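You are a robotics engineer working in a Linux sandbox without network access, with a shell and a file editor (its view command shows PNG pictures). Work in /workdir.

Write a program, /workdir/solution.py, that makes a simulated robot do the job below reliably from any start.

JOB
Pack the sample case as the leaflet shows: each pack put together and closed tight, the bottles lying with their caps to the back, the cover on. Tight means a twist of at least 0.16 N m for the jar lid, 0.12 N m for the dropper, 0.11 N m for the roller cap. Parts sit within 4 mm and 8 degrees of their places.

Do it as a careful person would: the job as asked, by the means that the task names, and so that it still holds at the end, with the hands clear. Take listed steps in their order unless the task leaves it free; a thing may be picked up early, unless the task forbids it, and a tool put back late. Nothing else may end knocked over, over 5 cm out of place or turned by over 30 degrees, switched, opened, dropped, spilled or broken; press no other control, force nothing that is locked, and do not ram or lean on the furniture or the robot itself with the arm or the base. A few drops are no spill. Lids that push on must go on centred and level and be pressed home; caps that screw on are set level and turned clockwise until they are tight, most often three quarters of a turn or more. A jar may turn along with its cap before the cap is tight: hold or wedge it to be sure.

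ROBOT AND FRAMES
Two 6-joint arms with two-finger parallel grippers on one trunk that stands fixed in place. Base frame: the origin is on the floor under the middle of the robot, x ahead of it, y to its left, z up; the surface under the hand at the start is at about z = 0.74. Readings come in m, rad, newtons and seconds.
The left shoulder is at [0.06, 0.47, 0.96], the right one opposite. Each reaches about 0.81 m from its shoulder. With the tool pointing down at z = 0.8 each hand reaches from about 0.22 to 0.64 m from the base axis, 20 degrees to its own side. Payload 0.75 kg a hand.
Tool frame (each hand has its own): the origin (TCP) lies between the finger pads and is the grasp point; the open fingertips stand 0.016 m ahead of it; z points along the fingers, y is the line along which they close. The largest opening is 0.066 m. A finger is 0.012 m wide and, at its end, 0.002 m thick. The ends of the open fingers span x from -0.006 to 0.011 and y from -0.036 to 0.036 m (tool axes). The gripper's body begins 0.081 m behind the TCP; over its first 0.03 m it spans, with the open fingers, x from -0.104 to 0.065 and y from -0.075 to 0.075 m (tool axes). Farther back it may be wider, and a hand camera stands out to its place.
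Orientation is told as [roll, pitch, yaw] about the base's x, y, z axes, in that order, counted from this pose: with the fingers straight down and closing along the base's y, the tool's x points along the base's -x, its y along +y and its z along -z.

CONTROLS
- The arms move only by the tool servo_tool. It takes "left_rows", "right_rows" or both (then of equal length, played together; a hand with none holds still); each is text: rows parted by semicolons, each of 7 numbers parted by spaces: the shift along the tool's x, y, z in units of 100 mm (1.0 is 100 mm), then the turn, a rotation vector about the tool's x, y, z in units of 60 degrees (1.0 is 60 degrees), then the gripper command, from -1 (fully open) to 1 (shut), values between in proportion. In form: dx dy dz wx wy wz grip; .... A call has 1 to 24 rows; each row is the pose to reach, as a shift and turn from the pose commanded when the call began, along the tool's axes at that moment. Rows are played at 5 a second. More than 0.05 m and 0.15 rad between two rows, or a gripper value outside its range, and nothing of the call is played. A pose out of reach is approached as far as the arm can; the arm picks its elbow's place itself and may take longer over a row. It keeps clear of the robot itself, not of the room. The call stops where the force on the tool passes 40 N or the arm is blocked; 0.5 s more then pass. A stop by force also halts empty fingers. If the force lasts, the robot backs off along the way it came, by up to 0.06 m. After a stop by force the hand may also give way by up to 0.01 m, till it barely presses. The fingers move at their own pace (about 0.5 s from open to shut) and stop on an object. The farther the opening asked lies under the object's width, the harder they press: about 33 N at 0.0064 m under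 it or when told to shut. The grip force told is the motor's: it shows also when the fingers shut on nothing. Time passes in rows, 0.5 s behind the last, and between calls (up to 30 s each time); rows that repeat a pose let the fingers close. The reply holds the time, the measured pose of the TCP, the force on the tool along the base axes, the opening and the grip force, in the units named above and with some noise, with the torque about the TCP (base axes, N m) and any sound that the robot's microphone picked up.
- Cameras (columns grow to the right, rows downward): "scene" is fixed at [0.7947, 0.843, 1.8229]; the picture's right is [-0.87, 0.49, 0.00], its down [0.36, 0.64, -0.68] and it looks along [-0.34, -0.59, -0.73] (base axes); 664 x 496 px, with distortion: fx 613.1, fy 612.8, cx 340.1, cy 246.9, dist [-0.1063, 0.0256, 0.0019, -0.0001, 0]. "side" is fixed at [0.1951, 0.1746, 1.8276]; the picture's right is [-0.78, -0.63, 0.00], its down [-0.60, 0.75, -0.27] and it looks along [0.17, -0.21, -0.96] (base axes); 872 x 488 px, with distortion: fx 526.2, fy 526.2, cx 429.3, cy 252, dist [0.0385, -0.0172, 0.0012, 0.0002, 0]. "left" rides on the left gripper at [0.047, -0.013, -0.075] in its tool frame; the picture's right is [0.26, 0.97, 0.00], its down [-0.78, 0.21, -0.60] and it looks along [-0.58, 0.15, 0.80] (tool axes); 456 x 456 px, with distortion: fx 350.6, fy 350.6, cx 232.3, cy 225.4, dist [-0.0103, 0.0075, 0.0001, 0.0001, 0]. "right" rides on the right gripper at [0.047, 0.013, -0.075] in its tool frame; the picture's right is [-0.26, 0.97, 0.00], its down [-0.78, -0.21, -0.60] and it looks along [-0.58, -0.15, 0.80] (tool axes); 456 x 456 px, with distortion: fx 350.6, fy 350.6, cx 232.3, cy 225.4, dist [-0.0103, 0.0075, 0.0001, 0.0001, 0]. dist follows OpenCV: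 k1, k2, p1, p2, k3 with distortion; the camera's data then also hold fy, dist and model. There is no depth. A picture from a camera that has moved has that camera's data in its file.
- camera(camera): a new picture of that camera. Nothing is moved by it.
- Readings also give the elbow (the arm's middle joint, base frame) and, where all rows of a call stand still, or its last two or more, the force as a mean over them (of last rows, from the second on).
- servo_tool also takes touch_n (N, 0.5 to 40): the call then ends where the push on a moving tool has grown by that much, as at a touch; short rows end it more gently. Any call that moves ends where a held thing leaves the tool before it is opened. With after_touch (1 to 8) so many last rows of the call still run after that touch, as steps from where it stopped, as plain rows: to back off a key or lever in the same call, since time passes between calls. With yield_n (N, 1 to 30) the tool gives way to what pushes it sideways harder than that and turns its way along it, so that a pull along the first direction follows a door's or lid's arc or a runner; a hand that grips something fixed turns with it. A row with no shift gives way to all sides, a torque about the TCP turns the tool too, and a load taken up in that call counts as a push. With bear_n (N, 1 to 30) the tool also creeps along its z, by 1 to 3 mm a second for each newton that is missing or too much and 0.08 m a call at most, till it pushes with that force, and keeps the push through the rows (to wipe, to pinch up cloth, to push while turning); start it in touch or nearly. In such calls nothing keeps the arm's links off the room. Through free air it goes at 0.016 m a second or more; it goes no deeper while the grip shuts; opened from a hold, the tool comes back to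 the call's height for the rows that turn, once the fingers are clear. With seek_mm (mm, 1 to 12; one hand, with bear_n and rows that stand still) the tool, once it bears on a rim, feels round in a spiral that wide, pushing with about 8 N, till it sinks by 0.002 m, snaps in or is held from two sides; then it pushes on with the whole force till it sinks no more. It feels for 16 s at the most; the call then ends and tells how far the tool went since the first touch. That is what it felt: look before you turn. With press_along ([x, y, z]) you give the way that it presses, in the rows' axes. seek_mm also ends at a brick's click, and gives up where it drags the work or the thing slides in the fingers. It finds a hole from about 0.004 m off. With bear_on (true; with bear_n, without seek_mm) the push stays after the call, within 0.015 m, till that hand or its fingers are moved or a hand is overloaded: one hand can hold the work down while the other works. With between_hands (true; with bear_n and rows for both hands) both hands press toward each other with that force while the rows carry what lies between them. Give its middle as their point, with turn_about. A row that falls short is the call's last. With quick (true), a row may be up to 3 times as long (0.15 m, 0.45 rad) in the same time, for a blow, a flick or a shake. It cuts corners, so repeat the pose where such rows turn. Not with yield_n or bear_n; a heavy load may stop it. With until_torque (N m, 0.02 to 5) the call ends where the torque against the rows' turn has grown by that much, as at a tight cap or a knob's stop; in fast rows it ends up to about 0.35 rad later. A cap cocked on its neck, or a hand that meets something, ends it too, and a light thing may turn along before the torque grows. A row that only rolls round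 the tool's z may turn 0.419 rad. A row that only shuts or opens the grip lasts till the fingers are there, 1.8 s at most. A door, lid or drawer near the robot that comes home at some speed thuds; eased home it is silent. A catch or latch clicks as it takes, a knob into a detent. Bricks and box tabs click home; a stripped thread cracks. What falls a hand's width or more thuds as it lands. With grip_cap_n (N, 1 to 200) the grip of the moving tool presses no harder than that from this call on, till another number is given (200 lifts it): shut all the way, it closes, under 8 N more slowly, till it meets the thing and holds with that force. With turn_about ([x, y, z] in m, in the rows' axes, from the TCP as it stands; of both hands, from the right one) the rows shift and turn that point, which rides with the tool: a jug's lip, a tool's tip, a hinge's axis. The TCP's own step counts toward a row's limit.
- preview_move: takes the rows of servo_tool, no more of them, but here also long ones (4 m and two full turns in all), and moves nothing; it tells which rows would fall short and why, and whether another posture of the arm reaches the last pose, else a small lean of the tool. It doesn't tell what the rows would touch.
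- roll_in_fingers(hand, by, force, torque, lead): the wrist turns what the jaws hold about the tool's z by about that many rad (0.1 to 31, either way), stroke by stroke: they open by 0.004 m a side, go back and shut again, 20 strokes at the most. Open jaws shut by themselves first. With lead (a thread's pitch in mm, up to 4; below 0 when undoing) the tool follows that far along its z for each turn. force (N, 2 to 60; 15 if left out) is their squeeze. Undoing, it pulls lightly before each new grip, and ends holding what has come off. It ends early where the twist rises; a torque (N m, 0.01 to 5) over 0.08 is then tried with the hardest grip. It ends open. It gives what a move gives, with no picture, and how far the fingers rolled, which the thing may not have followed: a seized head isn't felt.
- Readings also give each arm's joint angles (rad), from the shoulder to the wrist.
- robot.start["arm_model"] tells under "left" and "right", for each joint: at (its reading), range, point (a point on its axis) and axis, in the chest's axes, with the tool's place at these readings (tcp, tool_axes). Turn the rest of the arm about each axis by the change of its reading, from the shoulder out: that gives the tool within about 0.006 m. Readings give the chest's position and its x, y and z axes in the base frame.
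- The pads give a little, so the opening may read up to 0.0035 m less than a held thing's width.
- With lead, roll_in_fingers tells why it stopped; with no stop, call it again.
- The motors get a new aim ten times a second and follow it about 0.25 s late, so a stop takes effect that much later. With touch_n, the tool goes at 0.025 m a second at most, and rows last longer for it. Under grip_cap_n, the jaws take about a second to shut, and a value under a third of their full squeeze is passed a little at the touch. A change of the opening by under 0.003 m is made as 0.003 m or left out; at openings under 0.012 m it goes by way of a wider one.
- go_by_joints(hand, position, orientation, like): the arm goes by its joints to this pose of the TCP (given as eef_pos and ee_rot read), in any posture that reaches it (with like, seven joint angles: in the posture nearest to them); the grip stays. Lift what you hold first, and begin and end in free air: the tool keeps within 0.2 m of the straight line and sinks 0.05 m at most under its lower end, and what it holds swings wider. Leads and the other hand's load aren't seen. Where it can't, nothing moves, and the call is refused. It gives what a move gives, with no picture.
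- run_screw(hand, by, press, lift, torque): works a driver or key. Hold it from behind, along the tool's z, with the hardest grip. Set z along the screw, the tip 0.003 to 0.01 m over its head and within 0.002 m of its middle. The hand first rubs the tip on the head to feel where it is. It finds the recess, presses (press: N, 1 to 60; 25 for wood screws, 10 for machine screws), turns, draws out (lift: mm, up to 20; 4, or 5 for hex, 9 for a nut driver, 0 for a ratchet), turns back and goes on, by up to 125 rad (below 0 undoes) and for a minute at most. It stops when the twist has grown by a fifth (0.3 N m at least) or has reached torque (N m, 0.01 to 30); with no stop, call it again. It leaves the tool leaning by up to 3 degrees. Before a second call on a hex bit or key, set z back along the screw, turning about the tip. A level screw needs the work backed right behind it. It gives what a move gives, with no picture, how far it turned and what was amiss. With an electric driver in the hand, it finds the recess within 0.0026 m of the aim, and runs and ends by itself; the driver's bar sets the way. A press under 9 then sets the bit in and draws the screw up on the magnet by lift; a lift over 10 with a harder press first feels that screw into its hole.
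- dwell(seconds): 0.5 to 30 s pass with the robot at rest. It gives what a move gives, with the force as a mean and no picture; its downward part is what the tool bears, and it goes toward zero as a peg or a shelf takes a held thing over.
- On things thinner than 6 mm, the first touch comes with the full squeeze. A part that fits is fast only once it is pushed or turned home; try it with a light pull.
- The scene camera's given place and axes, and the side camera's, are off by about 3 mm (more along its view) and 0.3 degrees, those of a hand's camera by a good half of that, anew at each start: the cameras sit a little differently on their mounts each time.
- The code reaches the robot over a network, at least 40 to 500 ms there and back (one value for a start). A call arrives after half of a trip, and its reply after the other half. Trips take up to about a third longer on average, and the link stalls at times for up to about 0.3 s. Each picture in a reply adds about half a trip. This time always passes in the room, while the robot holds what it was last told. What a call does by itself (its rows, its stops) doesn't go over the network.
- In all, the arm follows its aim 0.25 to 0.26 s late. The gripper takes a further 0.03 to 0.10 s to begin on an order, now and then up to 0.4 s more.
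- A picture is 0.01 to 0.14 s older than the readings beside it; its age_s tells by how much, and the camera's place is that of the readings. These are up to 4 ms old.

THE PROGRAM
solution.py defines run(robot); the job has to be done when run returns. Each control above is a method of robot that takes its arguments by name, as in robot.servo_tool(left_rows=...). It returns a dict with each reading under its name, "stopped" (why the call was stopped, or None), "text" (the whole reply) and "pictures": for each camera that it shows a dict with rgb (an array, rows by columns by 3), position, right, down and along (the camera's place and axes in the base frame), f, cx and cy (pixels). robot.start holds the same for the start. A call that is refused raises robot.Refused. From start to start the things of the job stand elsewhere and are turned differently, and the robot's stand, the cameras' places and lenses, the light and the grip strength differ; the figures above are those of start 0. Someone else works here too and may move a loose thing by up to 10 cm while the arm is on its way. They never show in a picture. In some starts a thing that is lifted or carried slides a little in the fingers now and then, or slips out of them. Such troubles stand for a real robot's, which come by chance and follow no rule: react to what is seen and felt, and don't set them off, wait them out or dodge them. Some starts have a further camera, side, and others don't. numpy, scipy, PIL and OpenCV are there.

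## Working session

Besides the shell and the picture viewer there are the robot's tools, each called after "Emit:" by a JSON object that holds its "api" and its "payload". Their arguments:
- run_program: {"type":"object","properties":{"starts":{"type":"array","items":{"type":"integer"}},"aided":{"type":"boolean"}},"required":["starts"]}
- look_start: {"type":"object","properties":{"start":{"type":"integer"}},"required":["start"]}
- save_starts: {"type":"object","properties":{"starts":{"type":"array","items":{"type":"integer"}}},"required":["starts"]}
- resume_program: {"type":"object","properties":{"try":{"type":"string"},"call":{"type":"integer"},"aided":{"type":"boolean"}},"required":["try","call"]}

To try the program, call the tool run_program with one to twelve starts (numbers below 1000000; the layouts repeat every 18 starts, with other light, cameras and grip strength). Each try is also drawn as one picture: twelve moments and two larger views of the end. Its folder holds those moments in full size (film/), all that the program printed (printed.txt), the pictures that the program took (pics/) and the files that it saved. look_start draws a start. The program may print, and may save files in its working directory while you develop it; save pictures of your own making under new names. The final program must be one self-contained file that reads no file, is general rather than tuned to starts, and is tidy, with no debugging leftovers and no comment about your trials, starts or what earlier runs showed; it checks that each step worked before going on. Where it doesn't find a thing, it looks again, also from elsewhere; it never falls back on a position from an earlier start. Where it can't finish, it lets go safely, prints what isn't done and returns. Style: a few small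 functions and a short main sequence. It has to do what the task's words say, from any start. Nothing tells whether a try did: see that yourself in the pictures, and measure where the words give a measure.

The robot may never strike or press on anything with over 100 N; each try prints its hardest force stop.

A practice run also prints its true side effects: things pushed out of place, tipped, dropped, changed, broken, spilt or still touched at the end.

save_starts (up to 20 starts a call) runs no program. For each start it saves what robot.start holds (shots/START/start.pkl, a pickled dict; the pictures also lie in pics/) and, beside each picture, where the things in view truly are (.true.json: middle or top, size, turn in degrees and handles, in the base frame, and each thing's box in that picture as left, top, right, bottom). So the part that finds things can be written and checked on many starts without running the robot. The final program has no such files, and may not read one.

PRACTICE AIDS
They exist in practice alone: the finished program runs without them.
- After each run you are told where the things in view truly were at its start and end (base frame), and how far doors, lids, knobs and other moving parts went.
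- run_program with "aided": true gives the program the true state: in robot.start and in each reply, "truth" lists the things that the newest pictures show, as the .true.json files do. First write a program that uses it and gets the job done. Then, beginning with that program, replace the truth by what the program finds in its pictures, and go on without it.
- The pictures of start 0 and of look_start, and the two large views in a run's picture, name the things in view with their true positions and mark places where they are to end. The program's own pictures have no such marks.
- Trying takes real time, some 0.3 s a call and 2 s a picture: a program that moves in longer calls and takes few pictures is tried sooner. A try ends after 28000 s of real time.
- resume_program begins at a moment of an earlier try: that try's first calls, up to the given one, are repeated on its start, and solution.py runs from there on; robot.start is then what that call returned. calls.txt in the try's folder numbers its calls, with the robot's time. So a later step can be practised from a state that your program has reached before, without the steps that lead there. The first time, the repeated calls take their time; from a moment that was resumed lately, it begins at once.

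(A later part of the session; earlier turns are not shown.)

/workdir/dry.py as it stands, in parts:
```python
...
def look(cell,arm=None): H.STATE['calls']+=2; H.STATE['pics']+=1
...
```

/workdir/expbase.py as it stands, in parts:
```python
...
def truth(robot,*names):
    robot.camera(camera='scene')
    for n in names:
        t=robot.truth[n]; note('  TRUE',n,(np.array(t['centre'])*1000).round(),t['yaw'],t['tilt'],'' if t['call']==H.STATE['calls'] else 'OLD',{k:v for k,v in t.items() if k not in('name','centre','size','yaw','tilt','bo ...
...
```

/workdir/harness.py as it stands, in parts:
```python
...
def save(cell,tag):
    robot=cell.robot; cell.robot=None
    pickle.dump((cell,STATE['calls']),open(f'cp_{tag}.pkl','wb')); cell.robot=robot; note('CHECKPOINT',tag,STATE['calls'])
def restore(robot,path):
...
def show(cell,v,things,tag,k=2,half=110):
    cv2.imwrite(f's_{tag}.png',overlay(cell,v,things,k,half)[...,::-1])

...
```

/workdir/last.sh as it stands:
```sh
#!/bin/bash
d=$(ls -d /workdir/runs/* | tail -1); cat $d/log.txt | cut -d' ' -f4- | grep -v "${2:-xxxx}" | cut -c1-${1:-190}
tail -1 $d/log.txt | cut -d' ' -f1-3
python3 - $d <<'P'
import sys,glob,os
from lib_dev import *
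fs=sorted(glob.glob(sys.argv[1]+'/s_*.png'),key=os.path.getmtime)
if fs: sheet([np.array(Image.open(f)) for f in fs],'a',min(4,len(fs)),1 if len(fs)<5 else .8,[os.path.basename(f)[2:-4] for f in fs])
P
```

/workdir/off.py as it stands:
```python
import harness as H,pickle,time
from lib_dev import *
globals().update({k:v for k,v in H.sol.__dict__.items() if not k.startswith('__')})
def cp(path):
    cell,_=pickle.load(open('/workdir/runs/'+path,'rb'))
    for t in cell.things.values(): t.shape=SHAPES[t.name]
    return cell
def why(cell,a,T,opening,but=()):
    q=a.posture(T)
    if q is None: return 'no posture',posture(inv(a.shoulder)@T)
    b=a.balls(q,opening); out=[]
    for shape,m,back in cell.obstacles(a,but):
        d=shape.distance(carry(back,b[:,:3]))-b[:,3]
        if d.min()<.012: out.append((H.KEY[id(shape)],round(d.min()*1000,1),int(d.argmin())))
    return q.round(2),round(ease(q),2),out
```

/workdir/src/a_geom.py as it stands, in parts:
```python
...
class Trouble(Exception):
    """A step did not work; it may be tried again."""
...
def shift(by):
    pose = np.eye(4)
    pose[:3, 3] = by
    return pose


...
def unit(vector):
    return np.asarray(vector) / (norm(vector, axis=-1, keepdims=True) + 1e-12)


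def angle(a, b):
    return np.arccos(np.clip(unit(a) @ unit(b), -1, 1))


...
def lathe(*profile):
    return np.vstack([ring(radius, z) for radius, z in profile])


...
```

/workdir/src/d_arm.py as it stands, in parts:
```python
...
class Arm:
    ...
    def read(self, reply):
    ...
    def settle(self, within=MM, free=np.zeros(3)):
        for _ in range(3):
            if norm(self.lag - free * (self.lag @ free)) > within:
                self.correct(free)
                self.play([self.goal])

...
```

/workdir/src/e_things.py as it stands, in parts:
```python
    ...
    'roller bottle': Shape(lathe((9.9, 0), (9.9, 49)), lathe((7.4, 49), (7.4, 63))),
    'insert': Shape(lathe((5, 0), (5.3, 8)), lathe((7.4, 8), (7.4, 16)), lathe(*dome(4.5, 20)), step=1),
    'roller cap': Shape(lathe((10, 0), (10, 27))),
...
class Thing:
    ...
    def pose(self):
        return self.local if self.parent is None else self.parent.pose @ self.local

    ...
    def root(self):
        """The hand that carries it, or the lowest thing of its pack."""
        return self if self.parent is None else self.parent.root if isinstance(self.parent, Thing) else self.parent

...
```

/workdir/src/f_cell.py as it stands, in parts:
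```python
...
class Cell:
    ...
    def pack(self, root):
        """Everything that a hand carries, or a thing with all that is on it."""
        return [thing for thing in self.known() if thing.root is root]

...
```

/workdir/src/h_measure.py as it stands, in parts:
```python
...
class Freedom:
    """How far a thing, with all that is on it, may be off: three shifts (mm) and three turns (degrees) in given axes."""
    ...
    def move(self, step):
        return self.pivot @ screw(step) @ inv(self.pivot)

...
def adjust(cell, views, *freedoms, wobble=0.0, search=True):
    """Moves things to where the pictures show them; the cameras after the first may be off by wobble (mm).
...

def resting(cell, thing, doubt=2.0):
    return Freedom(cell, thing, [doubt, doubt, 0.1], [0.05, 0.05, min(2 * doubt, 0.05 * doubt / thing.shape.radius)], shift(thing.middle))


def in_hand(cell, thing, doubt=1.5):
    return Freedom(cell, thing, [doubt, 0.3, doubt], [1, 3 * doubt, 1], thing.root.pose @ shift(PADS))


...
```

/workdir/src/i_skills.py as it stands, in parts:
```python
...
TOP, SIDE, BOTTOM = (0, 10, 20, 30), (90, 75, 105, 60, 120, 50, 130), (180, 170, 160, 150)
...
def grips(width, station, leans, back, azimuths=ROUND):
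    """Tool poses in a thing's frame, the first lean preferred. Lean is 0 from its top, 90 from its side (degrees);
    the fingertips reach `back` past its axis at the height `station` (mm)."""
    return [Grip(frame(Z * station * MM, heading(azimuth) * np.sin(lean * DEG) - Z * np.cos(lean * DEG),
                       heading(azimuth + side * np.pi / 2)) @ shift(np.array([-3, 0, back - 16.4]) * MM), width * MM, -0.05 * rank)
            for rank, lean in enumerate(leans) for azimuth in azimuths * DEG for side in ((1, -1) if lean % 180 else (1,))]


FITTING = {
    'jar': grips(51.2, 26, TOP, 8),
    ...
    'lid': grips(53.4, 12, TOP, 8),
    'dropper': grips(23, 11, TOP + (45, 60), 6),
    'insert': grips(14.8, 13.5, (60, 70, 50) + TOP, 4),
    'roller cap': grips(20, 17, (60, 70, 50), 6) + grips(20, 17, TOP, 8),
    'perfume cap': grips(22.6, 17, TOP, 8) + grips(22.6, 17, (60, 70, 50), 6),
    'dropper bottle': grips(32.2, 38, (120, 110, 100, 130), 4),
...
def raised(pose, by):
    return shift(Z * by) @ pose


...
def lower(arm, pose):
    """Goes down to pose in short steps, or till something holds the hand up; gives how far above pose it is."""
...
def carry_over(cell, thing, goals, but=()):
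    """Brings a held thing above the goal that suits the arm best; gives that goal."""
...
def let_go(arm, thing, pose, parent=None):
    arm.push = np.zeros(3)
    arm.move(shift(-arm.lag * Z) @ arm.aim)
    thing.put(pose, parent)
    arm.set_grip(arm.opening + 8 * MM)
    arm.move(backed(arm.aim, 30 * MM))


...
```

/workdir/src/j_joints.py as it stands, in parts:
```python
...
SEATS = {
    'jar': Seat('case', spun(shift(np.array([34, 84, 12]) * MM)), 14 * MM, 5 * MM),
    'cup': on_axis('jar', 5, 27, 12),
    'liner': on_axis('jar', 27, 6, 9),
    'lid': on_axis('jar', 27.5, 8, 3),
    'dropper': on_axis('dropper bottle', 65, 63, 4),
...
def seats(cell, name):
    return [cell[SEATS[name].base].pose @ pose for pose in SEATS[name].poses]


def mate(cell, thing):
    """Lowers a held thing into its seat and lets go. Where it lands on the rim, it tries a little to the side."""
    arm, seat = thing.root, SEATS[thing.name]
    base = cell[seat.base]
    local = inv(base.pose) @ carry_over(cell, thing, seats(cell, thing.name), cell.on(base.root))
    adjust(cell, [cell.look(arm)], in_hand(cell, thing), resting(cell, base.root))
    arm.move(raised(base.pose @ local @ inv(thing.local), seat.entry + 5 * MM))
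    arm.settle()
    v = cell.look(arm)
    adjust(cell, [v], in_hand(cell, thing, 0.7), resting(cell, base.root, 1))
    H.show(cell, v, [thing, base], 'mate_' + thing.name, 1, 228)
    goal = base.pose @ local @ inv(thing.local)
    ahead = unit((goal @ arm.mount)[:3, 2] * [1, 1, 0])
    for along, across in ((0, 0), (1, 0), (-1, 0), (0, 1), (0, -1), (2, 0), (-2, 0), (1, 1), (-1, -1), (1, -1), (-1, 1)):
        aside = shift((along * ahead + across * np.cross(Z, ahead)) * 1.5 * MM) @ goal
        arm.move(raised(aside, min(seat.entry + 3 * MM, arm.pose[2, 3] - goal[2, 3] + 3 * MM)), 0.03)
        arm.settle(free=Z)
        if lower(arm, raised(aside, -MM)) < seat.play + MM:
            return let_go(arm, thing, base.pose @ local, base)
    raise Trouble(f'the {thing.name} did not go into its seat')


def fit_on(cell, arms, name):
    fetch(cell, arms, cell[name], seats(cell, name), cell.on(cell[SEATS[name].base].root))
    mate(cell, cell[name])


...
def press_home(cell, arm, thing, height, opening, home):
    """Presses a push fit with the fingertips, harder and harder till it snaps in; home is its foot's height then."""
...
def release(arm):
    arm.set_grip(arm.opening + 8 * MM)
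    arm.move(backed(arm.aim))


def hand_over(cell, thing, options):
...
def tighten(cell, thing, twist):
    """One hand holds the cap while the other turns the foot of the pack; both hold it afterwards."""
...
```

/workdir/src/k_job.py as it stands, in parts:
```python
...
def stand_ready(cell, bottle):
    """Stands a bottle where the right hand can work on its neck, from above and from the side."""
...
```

```bash
cd /workdir; ./last.sh 250
```

```text
grasp roller cap right 1.839 [0.9, -0.11, 0.81, -0.13, 0.7, -2.63]
  adjust ('roller bottle', [-3.6, -0.3, 0.0, 0.0, 0.0, -0.0], 0.72) [13, 0, 83]
  closed on roller cap 19.4 [-0.58, 0.12, 0.33]
  stroke 328
  adjust ('roller bottle', [0.2, -0.2, -3.2, -0.3, -0.3, -0.1], 0.56) [48, 0, 82]
  TRUE roller cap [262.0, -252.0, 860.0] 29.0 0  
  TRUE roller bottle [262.0, -252.0, 823.0] -81.0 0  
meeting 40 1.837 [0.72, -0.02, 0.57, 1.85, 0.66, 0.61] [-0.63, 0.69, 0.19, -2.15, 1.67, -2.64]
  adjust ('roller bottle', [-0.9, -0.1, -0.0, -0.5, 0.0, -0.3], 0.51) [116, 0, 36]
  closed on roller bottle 18.7 [-0.11, 0.48, 0.62]
  TRUE roller cap [334.0, -67.0, 1047.0] 63.0 64  
  TRUE roller bottle [343.0, -34.0, 1031.0] -26.0 64  
    tw 0.14 0.036 -0.033 19.2 18.7 [0.1, 1.9, 0.2] 1.463 [7.87, 6.83, -8.32]
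    tw 0.28 0.035 -0.053 19.2 18.7 [0.1, 1.9, 1.0] -2.145 [8.25, 6.93, -7.8]
    tw 0.42 0.023 -0.061 19.2 18.7 [-0.4, 0.9, 2.0] 3.523 [8.19, 7.02, -7.81]
    tw 0.56 -0.021 -0.047 19.2 18.7 [-2.4, 2.3, 3.5] 3.45 [8.49, 6.39, -7.67]
    tw 0.7 -0.041 -0.059 19.2 18.7 [-2.3, 3.0, 3.5] -0.285 [8.27, 6.87, -7.69]
    tw 0.84 -0.019 -0.019 19.2 18.7 [-5.3, 5.4, 2.3] 6.154 [8.26, 6.98, -7.71]
    tw 0.98 -0.026 -0.035 19.2 18.7 [-1.9, 2.7, 3.0] -3.143 [8.07, 7.19, -7.66]
    tw 1.12 0.004 -0.04 19.2 18.7 [-3.4, 3.4, 2.6] 0.509 [8.31, 6.79, -7.62]
    tw 1.26 -0.014 -0.084 19.4 18.7 [-7.1, 4.3, 3.5] 5.391 [8.29, 6.68, -7.58]
    tw 1.4 -0.021 -0.029 19.2 18.7 [-3.2, 2.9, 2.7] 6.106 [8.13, 6.23, -7.49]
    tw 1.54 -0.046 -0.021 19.2 18.7 [-5.1, 4.1, 2.1] 5.977 [7.86, 6.59, -7.55]
    tw 1.68 -0.058 -0.062 19.2 18.7 [-4.3, 3.5, 2.7] 2.292 [7.71, 6.79, -7.58]
    tw 1.82 0.029 -0.069 19.2 18.7 [-2.5, 2.2, 2.6] 4.119 [7.88, 5.51, -7.74]
    tw 1.96 -0.045 -0.036 19.2 18.7 [-1.4, 3.1, 1.5] 3.06 [7.86, 5.54, -7.75]
    tw 2.1 0.013 -0.091 19.2 18.7 [-7.1, 4.6, 3.5] 9.227 [7.41, 5.18, -6.63]
    tw 2.24 -0.024 -0.016 19.2 18.7 [-5.9, 6.3, 3.3] 8.453 [7.34, 5.26, -6.64]
    tw 2.38 -0.006 -0.048 19.2 18.7 [-3.9, 2.4, 2.6] 8.218 [7.32, 5.29, -6.65]
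    tw 2.52 0.002 -0.084 19.2 18.6 [-5.8, 4.0, 4.7] 4.212 [7.22, 5.38, -6.58]
    tw 2.66 0.013 -0.067 19.2 18.6 [-2.1, -0.1, 2.2] 6.156 [8.97, 6.04, -6.52]
    tw 2.8 0.027 -0.058 19.2 18.6 [-4.9, 1.0, 3.4] 1.997 [11.28, 5.8, -6.35]
    tw 2.94 0.039 -0.048 19.2 18.6 [-4.6, 0.5, 3.8] 5.129 [12.06, 4.9, -6.54]
    tw 3.08 0.03 -0.045 19.2 18.6 [-5.2, 2.6, 2.8] 5.51 [13.7, 5.81, -6.48]
    tw 3.22 0.051 -0.06 19.2 18.7 [-6.8, 3.0, 3.3] 9.393 [10.48, 6.05, -6.71]
    tw 3.36 0.003 -0.056 19.2 18.6 [1.7, -3.8, -0.3] 3.112 [10.46, 6.04, -6.62]
    tw 3.5 0.029 -0.042 19.2 18.6 [2.8, -6.6, 0.0] 3.048 [13.25, 5.56, -6.93]
    tw 3.64 0.082 -0.077 19.2 18.6 [0.2, -2.8, -2.5] 7.65 [13.25, 5.56, -6.93]
    tw 3.78 0.065 -0.071 19.2 18.7 [1.3, -4.4, -3.7] 5.279 [11.78, 5.36, -6.66]
    tw 3.92 0.035 -0.03 19.2 18.6 [5.7, -5.4, -6.1] 7.428 [11.12, 6.1, -6.43]
    tw 4.06 0.038 -0.024 19.2 18.6 [6.3, -6.8, -4.6] 10.703 [11.16, 6.09, -6.51]
    tw 4.2 0.097 -0.045 19.2 18.6 [9.1, -8.5, -4.9] 6.705 [11.18, 6.07, -6.51]
    tw 4.34 0.114 -0.023 19.2 18.6 [8.0, -8.8, -5.2] 7.589 [11.35, 6.15, -6.78]
    tw 4.48 0.107 -0.017 19.2 18.6 [8.5, -10.2, -4.9] 6.565 [11.88, 5.27, -6.68]
    tw 4.62 0.076 -0.05 19.2 18.6 [8.3, -8.8, -3.4] 7.589 [10.89, 5.32, -6.13]
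    tw 4.76 0.035 -0.031 19.2 18.7 [7.4, -8.0, -5.9] 7.206 [10.77, 5.44, -6.06]
    tw 4.9 0.027 -0.025 19.2 18.7 [5.9, -7.0, -6.4] 6.624 [10.79, 5.46, -6.15]
    tw 5.04 0.064 -0.004 19.2 18.7 [8.4, -9.1, -7.1] 4.957 [10.03, 4.7, -6.67]
    tw 5.18 0.083 -0.047 19.2 18.7 [5.1, -5.1, -7.1] 8.094 [9.51, 5.6, -6.86]
    tw 5.32 0.029 -0.005 19.4 18.7 [8.8, -8.5, -6.6] 5.554 [8.91, 6.22, -6.53]
    tw 5.46 0.023 -0.049 19.2 18.7 [7.6, -7.3, -6.6] 3.68 [8.94, 6.14, -6.63]
    tw 5.6 0.016 -0.056 19.2 18.7 [6.7, -6.9, -5.4] 3.244 [7.97, 6.1, -5.86]
  felt [0.03, 0.04, 0.04, 0.01, 0.01, 0.0, 0.0, 0.02, 0.03, 0.0, -0.01, 0.0, 0.05, -0.0, 0.05, -0.0, 0.02, 0.04, 0.04, 0.04, 0.04, 0.04, 0.06, 0.03, 0.04, 0.08, 0.07, 0.03, 0.03, 0.07, 0.07, 0.06, 0.06, 0.03, 0.03, 0.03, 0.06, 0.02, 0.04, 0.04] 19.2 
  TRUE roller cap [334.0, -65.0, 1047.0] 63.0 64  
  TRUE roller bottle [342.0, -35.0, 1032.0] -56.0 64  
CHECKPOINT tw 586
[586 824s cpu4]
```

```bash
cd /workdir; python3 - <<'E'
p='src/j_joints.py'; s=open(p).read()
import re
s=re.sub(r"        note\('    tw'.*\n","",s)
old=s[s.index("def mate"):s.index("def fit_on")]
new='''def line_up(cell, thing):
    """Brings a held thing just over its seat, measuring both from two heights; gives its pose in the seat's base."""
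    arm, seat = thing.root, SEATS[thing.name]
    base = cell[seat.base]
    local = inv(base.pose) @ carry_over(cell, thing, seats(cell, thing.name), cell.on(base.root))
    views = [cell.look(arm)]
    adjust(cell, views, in_hand(cell, thing), resting(cell, base.root))
    arm.move(raised(base.pose @ local @ inv(thing.local), seat.entry + 5 * MM))
    arm.settle()
    views.append(cell.look(arm))
    adjust(cell, views, in_hand(cell, thing, 0.7), resting(cell, base.root, 1, 1.2))
    H.show(cell, views[1], [thing, base], 'mate_' + thing.name, 1, 228)
    return local


def mate(cell, thing):
    """Lowers a held thing into its seat and lets go. Where it lands on the rim, it tries a little to the side."""
    arm, seat = thing.root, SEATS[thing.name]
    base = cell[seat.base]
    height = base.root.pose[2, 3]
    local = line_up(cell, thing)
    goal = base.pose @ local @ inv(thing.local)
    base.root.local[2, 3] = height
    ahead = unit((goal @ arm.mount)[:3, 2] * [1, 1, 0])
    for along, across in ((0, 0), (1, 0), (-1, 0), (0, 1), (0, -1), (2, 0), (-2, 0), (1, 1), (-1, -1), (1, -1), (-1, 1)):
        aside = shift((along * ahead + across * np.cross(Z, ahead)) * 1.5 * MM) @ goal
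        arm.move(raised(aside, min(seat.entry + 3 * MM, arm.pose[2, 3] - goal[2, 3] + 3 * MM)), 0.03)
        arm.settle(free=Z)
        if lower(arm, raised(aside, -MM)) < seat.play + MM:
            return let_go(arm, thing, base.pose @ local, base)
    raise Trouble(f'the {thing.name} did not go into its seat')


'''
s=s.replace(old,new); open(p,'w').write(s)
p='src/h_measure.py'; s=open(p).read()
s=s.replace("def resting(cell, thing, doubt=2.0):\n    return Freedom(cell, thing, [doubt, doubt, 0.1],","def resting(cell, thing, doubt=2.0, height=0.1):\n    return Freedom(cell, thing, [doubt, doubt, height],")
open(p,'w').write(s)
p='src/i_skills.py'; s=open(p).read()
s=s.replace('''FITTING = {''','''def watchful(options):
    """The grips from which the camera sees past the thing to what is under it; best if it looks a little aslant."""
    slants = [angle(grip.pose[:3, :3] @ (CAMERA[1][:3, 3] * [1, 0, 1] - PADS), Z) / DEG for grip in options]
    return [grip._replace(bonus=grip.bonus - 0.3 * (slant < 15)) for grip, slant in zip(options, slants) if slant < 60]


FITTING = {''')
s=s.replace("'dropper': grips(23, 11, TOP + (45, 60), 6),","'dropper': watchful(grips(23, 11, TOP + (45, 60), 6)),")
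s=s.replace("'insert': grips(14.8, 13.5, (60, 70, 50) + TOP, 4),","'insert': watchful(grips(14.8, 13.5, (60, 70, 50), 4) + grips(14.8, 13.5, TOP, 4)),")
s=s.replace("'roller cap': grips(20, 17, (60, 70, 50), 6) + grips(20, 17, TOP, 8),","'roller cap': watchful(grips(20, 17, (60, 70, 50), 6) + grips(20, 17, TOP, 8)),")
s=s.replace("'perfume cap': grips(22.6, 17, TOP, 8) + grips(22.6, 17, (60, 70, 50), 6),","'perfume cap': watchful(grips(22.6, 17, TOP, 8) + grips(22.6, 17, (60, 70, 50), 6)),")
open(p,'w').write(s)
p='src/e_things.py'; s=open(p).read()
s=s.replace("lathe((5, 0), (5.3, 8)), lathe((7.4, 8), (7.4, 16))","lathe((5.2, 0), (5.4, 8)), lathe((7.5, 8), (7.5, 16))")
open(p,'w').write(s)
E
cat > exp.py <<'E'
def go(robot):
    cell=H.restore(robot,'036_start9/cp_tw.pkl'); L,R=cell.left,cell.right
    cap=cell['roller cap']; pack=cap.parent
    release(L); taker,local=tighten(cell,pack,.11); cap.local=shift(Z*.052); truth(robot,'roller cap','roller bottle')
    pack.parent,pack.local=taker,local; release(R); hand_over(cell,pack,FITTING[pack.name]); mate(cell,pack)
    truth(robot,'roller cap','roller bottle'); H.save(cell,'roller')
    stand_ready(cell,cell['perfume bottle']); 
    fit_on(cell,[R],'perfume cap'); truth(robot,'perfume cap','perfume bottle'); H.save(cell,'pcapon')
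    press_home(cell,R,cell['perfume cap'],27,8*MM,60.5); truth(robot,'perfume cap','perfume bottle'); H.save(cell,'pcaphome')
    fit_on(cell,cell.arms,'perfume bottle'); truth(robot,'perfume cap','perfume bottle'); H.save(cell,'perfume')
    fit_on(cell,cell.arms,'compact'); truth(robot,'compact'); H.save(cell,'compact')
    fit_on(cell,cell.arms,'cover'); truth(robot,'cover','case'); H.save(cell,'cover')
E
timeout 100 python3 dry.py 9; nohup python3 dry.py 0 1 2 3 4 5 6 7 8 10 11 12 13 14 15 16 17 -f > dry.txt 2>&1 &
```

```text
9 0 OK calls 573 pics 71 cpu 15 reloc ['roller cap 1.832', 'perfume bottle 1.514'] low []
```

Emit:
{"api": "resume_program", "payload": {"try": "036_start9", "call": 586, "aided": true}}

```text
start 9: the program ran to its end; ended at 1202 s after 257 calls; force stops 0; side effects: none; picture: runs/037_start9/film.png
truly, at the start (base frame, m): cream jar middle [0.297, 0.413, 0.766], turned -32.0 degrees; inner cup middle [0.513, 0.192, 0.764], turned 48.0 degrees; jar liner middle [0.289, 0.138, 0.754], turned -60.0 degrees; dropper bottle middle [0.392, -0.149, 0.788], turned 37.0 degrees; roller bottle middle [0.264, -0.253, 0.781], turned 116.0 degrees; perfume bottle middle [0.311, -0.074, 0.791], turned 41.0 degrees; powder compact middle [0.287, -0.409, 0.759], turned -12.0 degrees; case cover middle [0.455, 0.382, 0.787], turned 88.0 degrees; jar lid middle [0.297, 0.037, 0.758], turned 128.0 degrees; dropper middle [0.487, -0.18, 0.809], turned -90.0 degrees; roller insert middle [0.516, -0.368, 0.757], turned 38.0 degrees; roller cap middle [0.344, -0.417, 0.76], turned 4.0 degrees; perfume cap middle [0.453, -0.401, 0.763], turned 29.0 degrees; dropper hanger middle [0.487, -0.18, 0.782], turned -90.0 degrees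; kitting board middle [0.402, 0.02, 0.745], turned -90.0 degrees; sample case middle [0.447, 0.02, 0.763], turned -90.0 degrees
truly, at the end (base frame, m): cream jar middle [0.479, 0.1, 0.778], turned -55.0 degrees; inner cup middle [0.48, 0.1, 0.781], turned 175.0 degrees; dropper bottle middle [0.43, 0.034, 0.779], turned 90.0 degrees; roller bottle middle [0.436, -0.013, 0.777], turned -90.0 degrees; perfume bottle middle [0.443, -0.067, 0.776], turned -90.0 degrees; powder compact middle [0.407, 0.099, 0.776], turned -90.0 degrees; case cover middle [0.445, 0.015, 0.793], turned -90.0 degrees; jar lid middle [0.479, 0.1, 0.793], turned 124.0 degrees; dropper middle [0.449, 0.034, 0.779], turned 90.0 degrees; roller cap middle [0.47, -0.013, 0.777], turned -1.0 degrees; perfume cap middle [0.475, -0.067, 0.776], turned 90.0 degrees; sample case middle [0.445, 0.015, 0.763], turned -90.0 degrees; kitting board middle [0.402, 0.02, 0.745], turned -90.0 degrees; dropper hanger middle [0.487, -0.18, 0.782], turned -90.0 degrees; sample case leaflet middle [0.724, 0.029, 0.873], turned -82.0 degrees
```

```bash
cd /workdir; ./last.sh 250; cat dry.txt
```

```text
meeting 328 1.923 [1.43, 0.17, 0.52, -2.02, 0.74, 0.94] [-0.5, 0.72, 0.05, -1.65, 1.83, -2.68]
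  adjust ('roller bottle', [-0.9, 1.3, -0.2, -0.1, 0.1, 0.3], 0.49) [117, 0, 18]
  closed on roller bottle 18.7 [-0.47, -0.61, -0.21]
  felt [0.01, 0.05, 0.03, 0.0, 0.07, 0.02, 0.04, 0.05, 0.16, 0.12, 0.14, 0.19, 0.25, 0.22] 19.4 18.6
  TRUE roller cap [268.0, -1.0, 1000.0] -48.0 77  
  TRUE roller bottle [289.0, 26.0, 992.0] -172.0 77  
meeting 130 1.709 [-1.26, 0.44, 0.54, 2.17, 1.53, -0.15] [1.27, 0.61, -0.75, -0.65, 1.25, 1.59]
  adjust ('roller bottle', [0.2, -0.0, 0.6, -0.1, -0.1, 0.3], 0.58) [74, 0, 74]
  closed on roller bottle 18.9 [-0.72, -0.5, 0.03]
  adjust ('roller bottle', [-1.7, 0.3, 0.4, -0.5, 0.4, -1.0], 0.48) [105, 0, 50]
  adjust ('roller bottle', [0.3, 0.3, -0.7, -0.1, 0.2, 0.1], 0.53) ('case', [0.3, -1.5, 0.0, 0.0, -0.0, 0.2], 0.48) [105, 0, 49, 89, 31, 0, 0, 53, 26, 59]
  adjust ('roller bottle', [0.0, 0.0, -0.2, 0.0, 0.2, 0.1], 0.58) ('case', [-0.6, -0.2, 0.3, -0.0, -0.0, -0.1], 0.49) [105, 0, 49, 105, 0, 48, 89, 2, 0, 0, 53, 28, 63, 73, 2, 0, 0, 6, 33, 31]
    lowered [-0.25, -0.93, -4.63] 4.633
  TRUE roller cap [471.0, -13.0, 777.0] 87.0 90  
  TRUE roller bottle [436.0, -13.0, 777.0] -90.0 90  
CHECKPOINT roller 658
stand_ready perfume bottle 1.886
grasp perfume cap right 1.94 [0.18, 0.38, 0.33, -0.01, 0.83, 2.01]
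  adjust ('perfume cap', [0.7, -1.9, -0.0, 0.0, 0.0, -0.1], 0.49) [96]
  closed on perfume cap 22.1 [0.36, 0.43, 2.37]
  adjust ('perfume cap', [0.8, -0.4, -1.8, -0.2, 1.1, -0.0], 0.49) [86]
  adjust ('perfume cap', [-1.1, 0.6, 0.4, 0.7, -0.1, 0.2], 0.41) ('perfume bottle', [-0.3, 0.0, -0.0, 0.0, 0.0, 0.7], 0.52) [87, 272]
  adjust ('perfume cap', [0.1, 0.2, -0.0, -0.2, -0.0, 0.0], 0.48) ('perfume bottle', [-0.1, 0.2, -0.5, -0.0, 0.0, 0.1], 0.51) [86, 86, 282, 225]
    lowered [0.44, -0.36, -1.37] 1.373
  TRUE perfume cap [311.0, -74.0, 825.0] -106.0 0  
  TRUE perfume bottle [311.0, -74.0, 791.0] 41.0 0  
CHECKPOINT pcapon 695
  adjust ('perfume bottle', [0.3, -0.6, -0.0, -0.0, -0.0, -1.4], 0.64) [126, 96]
  said servo_tool ['heard: snap'] 
    lowered [1.5, -0.19, -2.08] 2.078
  TRUE perfume cap [311.0, -74.0, 824.0] -106.0 0  
  TRUE perfume bottle [311.0, -74.0, 791.0] 41.0 0  
CHECKPOINT pcaphome 707
relocate perfume bottle 1.513 [0.29, -0.22, 0.76]
grasp perfume bottle right 1.463 [0.54, 0.74, 0.08, 1.07, 1.28, -2.38]
  adjust ('perfume bottle', [-1.2, 0.9, 0.0, 0.0, -0.0, 1.5], 0.48) [124, 72]
  closed on perfume bottle 39.4 [-0.4, -0.34, 0.12]
  adjust ('perfume bottle', [-0.9, 0.2, -0.6, 0.2, 0.2, 0.6], 0.54) [84, 72]
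  adjust ('perfume bottle', [2.1, 0.0, -0.2, -0.2, -1.0, 0.3], 0.42) [85, 51]
    lowered [2.53, -0.24, -1.07] 1.066
grasp perfume bottle right 1.961 [1.07, 0.44, 0.39, -0.49, 1.09, -0.68]
  adjust ('perfume bottle', [-2.9, 0.5, 0.0, -0.0, -0.0, 1.0], 0.7) [100, 18]
  closed on perfume bottle 39.4 [0.04, 0.49, 0.32]
  adjust ('perfume bottle', [0.1, 0.3, 0.4, 0.3, -0.2, 0.4], 0.59) [100, 33]
  adjust ('perfume bottle', [0.2, -0.4, 0.2, 0.2, -2.6, -0.1], 0.54) ('case', [-2.0, -3.8, 0.0, -0.0, -0.0, -0.1], 0.32) [93, 34, 103, 0, 0, 0, 0, 37, 26, 30, 6, 35]
  adjust ('perfume bottle', [-0.1, -0.1, 0.0, 0.2, -0.8, 0.2], 0.52) ('case', [-0.0, 0.0, 0.5, 0.0, -0.0, -0.1], 0.32) [100, 30, 100, 30, 112, 0, 0, 0, 0, 0, 27, 26, 0, 52, 95, 0, 0, 0, 0, 0, 1, 25, 0, 52]
    lowered [0.13, 0.68, -5.57] 5.57
  TRUE perfume cap [475.0, -67.0, 776.0] 90.0 90  
  TRUE perfume bottle [443.0, -67.0, 776.0] -90.0 90  
CHECKPOINT perfume 769
grasp compact right 1.256 [0.1, 0.37, 0.52, 0.15, 1.17, 0.2]
  adjust ('compact', [0.8, -1.1, 0.0, -0.0, -0.0, 0.4], 0.66) [229]
  closed on compact 45.3 [0.81, 0.56, 0.57]
  adjust ('compact', [0.1, 0.2, -0.5, 0.1, -0.4, -0.2], 0.74) [187]
  adjust ('compact', [0.2, -0.5, -1.1, -0.2, -0.9, 0.1], 0.64) ('case', [-1.4, 0.5, 0.0, 0.0, -0.0, -0.7], 0.45) [184, 131, 0, 0, 0, 42, 48, 0, 40, 0, 0, 0, 0]
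  adjust ('compact', [0.0, -0.2, 0.3, -0.0, -0.7, -0.2], 0.62) ('case', [0.0, 0.1, -0.0, -0.0, -0.0, -0.0], 0.42) [185, 185, 133, 0, 0, 0, 42, 48, 0, 40, 0, 0, 0, 0, 139, 0, 0, 0, 39, 44, 0, 0, 0, 0, 0, 0]
    lowered [-0.46, 1.31, -3.73] 3.731
  TRUE compact [407.0, 99.0, 776.0] -90.0 0  
CHECKPOINT compact 803
grasp cover left 1.878 [-0.27, 0.59, -0.17, 0.07, 1.49, 0.23]
  adjust ('cover', [1.6, -0.7, 0.0, -0.0, -0.0, 1.6], 0.48) [91]
  closed on cover 23.4 [0.64, -0.44, 0.97]
  adjust ('cover', [2.0, 0.0, 0.6, -0.8, -0.1, 0.5], 0.4) [80]
  adjust ('cover', [-0.2, 0.0, -3.0, -0.4, -1.8, 0.1], 0.66) ('case', [1.7, -0.1, 0.1, -0.0, 0.0, 0.1], 0.23) [76, 232, 15, 0, 0, 66, 61, 97, 54, 0, 54, 107, 42, 0]
  adjust ('cover', [0.0, 0.0, -0.4, -0.3, 0.3, -0.1], 0.52) ('case', [-0.5, 0.4, 1.5, 0.0, -0.0, 0.2], 0.27) [77, 77, 221, 0, 0, 0, 66, 63, 96, 60, 0, 57, 121, 45, 0, 220, 0, 0, 0, 54, 64, 85, 54, 0, 57, 116, 55, 0]
    lowered [-0.48, 1.17, -3.95] 3.946
  TRUE cover [445.0, 15.0, 793.0] -90.0 0  
  TRUE case [445.0, 15.0, 763.0] -90.0 0  
CHECKPOINT cover 843
[843 1201s cpu18]
0 0 OK calls 557 pics 71 cpu 12 reloc ['perfume bottle 1.465', 'compact 1.689'] low ['dropper right 1.067']
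0 1 OK calls 575 pics 74 cpu 14 reloc ['insert 1.623', 'perfume bottle 1.465', 'compact 1.676'] low ['dropper right 1.067']
1 0 OK calls 591 pics 74 cpu 13 reloc ['insert 0.783', 'perfume bottle 1.136', 'perfume bottle 1.656'] low ['dropper right 1.067', 'insert right 0.733', 'perfume bottle right 1.086']
1 1 OK calls 572 pics 71 cpu 13 reloc ['perfume bottle 1.136', 'perfume bottle 1.656'] low ['dropper right 1.067', 'perfume bottle right 1.086']
2 0 FAIL rcap: found no way to take the roller cap calls 345 pics 43 cpu 8 reloc ['dropper bottle 1.577', 'insert 0.666', 'roller cap 0 None'] low ['insert right 0.616', 'insert right 1.026']
2 1 FAIL rcap: found no way to take the roller cap calls 324 pics 40 cpu 8 reloc ['dropper bottle 1.577', 'roller cap 0 None'] low ['insert right 0.882']
3 0 OK calls 562 pics 71 cpu 13 reloc ['perfume bottle 1.527', 'compact 1.695'] low ['insert right 0.77']
3 1 OK calls 566 pics 71 cpu 15 reloc ['perfume bottle 1.506', 'compact 1.917'] low []
4 0 OK calls 598 pics 77 cpu 12 reloc ['insert 1.766', 'roller cap 1.834', 'perfume bottle 1.441', 'compact 1.749'] low ['dropper right 1.067']
4 1 OK calls 581 pics 74 cpu 12 reloc ['insert 1.615', 'perfume bottle 1.441', 'compact 1.655'] low ['dropper right 1.067']
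5 0 FAIL stand r: found no place to stand the roller bottle calls 260 pics 32 cpu 6 reloc ['roller bottle 0.3 None'] low []
5 1 FAIL stand r: found no place to stand the roller bottle calls 260 pics 32 cpu 6 reloc ['roller bottle 0.3 None'] low []
6 0 OK calls 544 pics 68 cpu 10 reloc ['roller bottle 1.299 None', 'perfume bottle 1.535'] low ['dropper right 1.067', 'insert right 0.873', 'roller cap right 0.849']
6 1 OK calls 550 pics 68 cpu 10 reloc ['roller bottle 1.299 None', 'perfume bottle 1.535'] low ['dropper right 1.067', 'insert right 0.923', 'roller cap right 0.849']
7 0 FAIL perfume: found no way to take the perfume bottle calls 453 pics 56 cpu 12 reloc ['dropper bottle 0.606', 'perfume bottle 0 None'] low ['dropper bottle right 0.556', 'insert right 0.888']
7 1 FAIL perfume: found no way to take the perfume bottle calls 470 pics 59 cpu 12 reloc ['dropper bottle 1.488', 'insert 1.734', 'perfume bottle 0 None'] low []
8 0 OK calls 570 pics 71 cpu 13 reloc ['roller cap 1.777', 'perfume bottle 1.182'] low []
8 1 OK calls 546 pics 68 cpu 12 reloc ['perfume bottle 1.182'] low []
10 0 FAIL cover: found no way to take the cover calls 556 pics 70 cpu 12 reloc ['dropper bottle 0.986', 'perfume cap 1.269', 'perfume bottle 1.375', 'cover 0 None'] low ['dropper bottle right 0.936']
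10 1 FAIL cover: found no way to take the cover calls 559 pics 70 cpu 12 reloc ['dropper bottle 1.535', 'perfume cap 1.385', 'perfume bottle 1.375', 'cover 0 None'] low []
11 0 OK calls 591 pics 74 cpu 13 reloc ['insert 1.811', 'perfume bottle 1.543', 'compact 1.849'] low []
11 1 OK calls 596 pics 74 cpu 12 reloc ['roller cap 1.852', 'perfume bottle 1.528', 'compact 1.9'] low []
12 0 FAIL stand p: found no place to stand the perfume bottle calls 414 pics 51 cpu 10 reloc ['roller cap 1.1', 'perfume bottle 0.3 None'] low ['dropper right 1.067', 'roller cap right 1.05']
12 1 FAIL stand p: found no place to stand the perfume bottle calls 385 pics 48 cpu 8 reloc ['perfume bottle 0.3 None'] low ['dropper right 1.067', 'roller cap right 1.048']
13 0 OK calls 545 pics 68 cpu 12 reloc ['perfume bottle 1.532'] low []
13 1 OK calls 539 pics 68 cpu 11 reloc ['perfume bottle 1.538'] low []
14 0 FAIL perfume: found no way to take the perfume bottle calls 447 pics 56 cpu 8 reloc ['perfume cap 1.472', 'perfume bottle 0 None'] low []
14 1 FAIL perfume: found no way to take the perfume bottle calls 444 pics 56 cpu 8 reloc ['perfume cap 1.472', 'perfume bottle 0 None'] low []
15 0 FAIL perfume: found no way to take the perfume bottle calls 432 pics 53 cpu 10 reloc ['perfume bottle 0 None'] low []
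15 1 FAIL perfume: found no way to take the perfume bottle calls 457 pics 56 cpu 11 reloc ['roller cap 1.566', 'perfume bottle 0 None'] low []
16 0 OK calls 559 pics 68 cpu 12 reloc ['perfume bottle 1.517'] low []
16 1 OK calls 556 pics 68 cpu 12 reloc ['perfume bottle 1.517'] low ['roller cap right 0.878']
17 0 FAIL perfume: found no way to take the perfume bottle calls 470 pics 59 cpu 20 reloc ['liner 1.137', 'roller cap 1.711', 'perfume bottle 0 None'] low ['liner left 1.087', 'dropper right 1.067']
17 1 FAIL perfume: found no way to take the perfume bottle calls 470 pics 59 cpu 20 reloc ['liner 1.137', 'insert 1.789', 'perfume bottle 0 None'] low ['liner left 1.087', 'dropper right 1.067']
```

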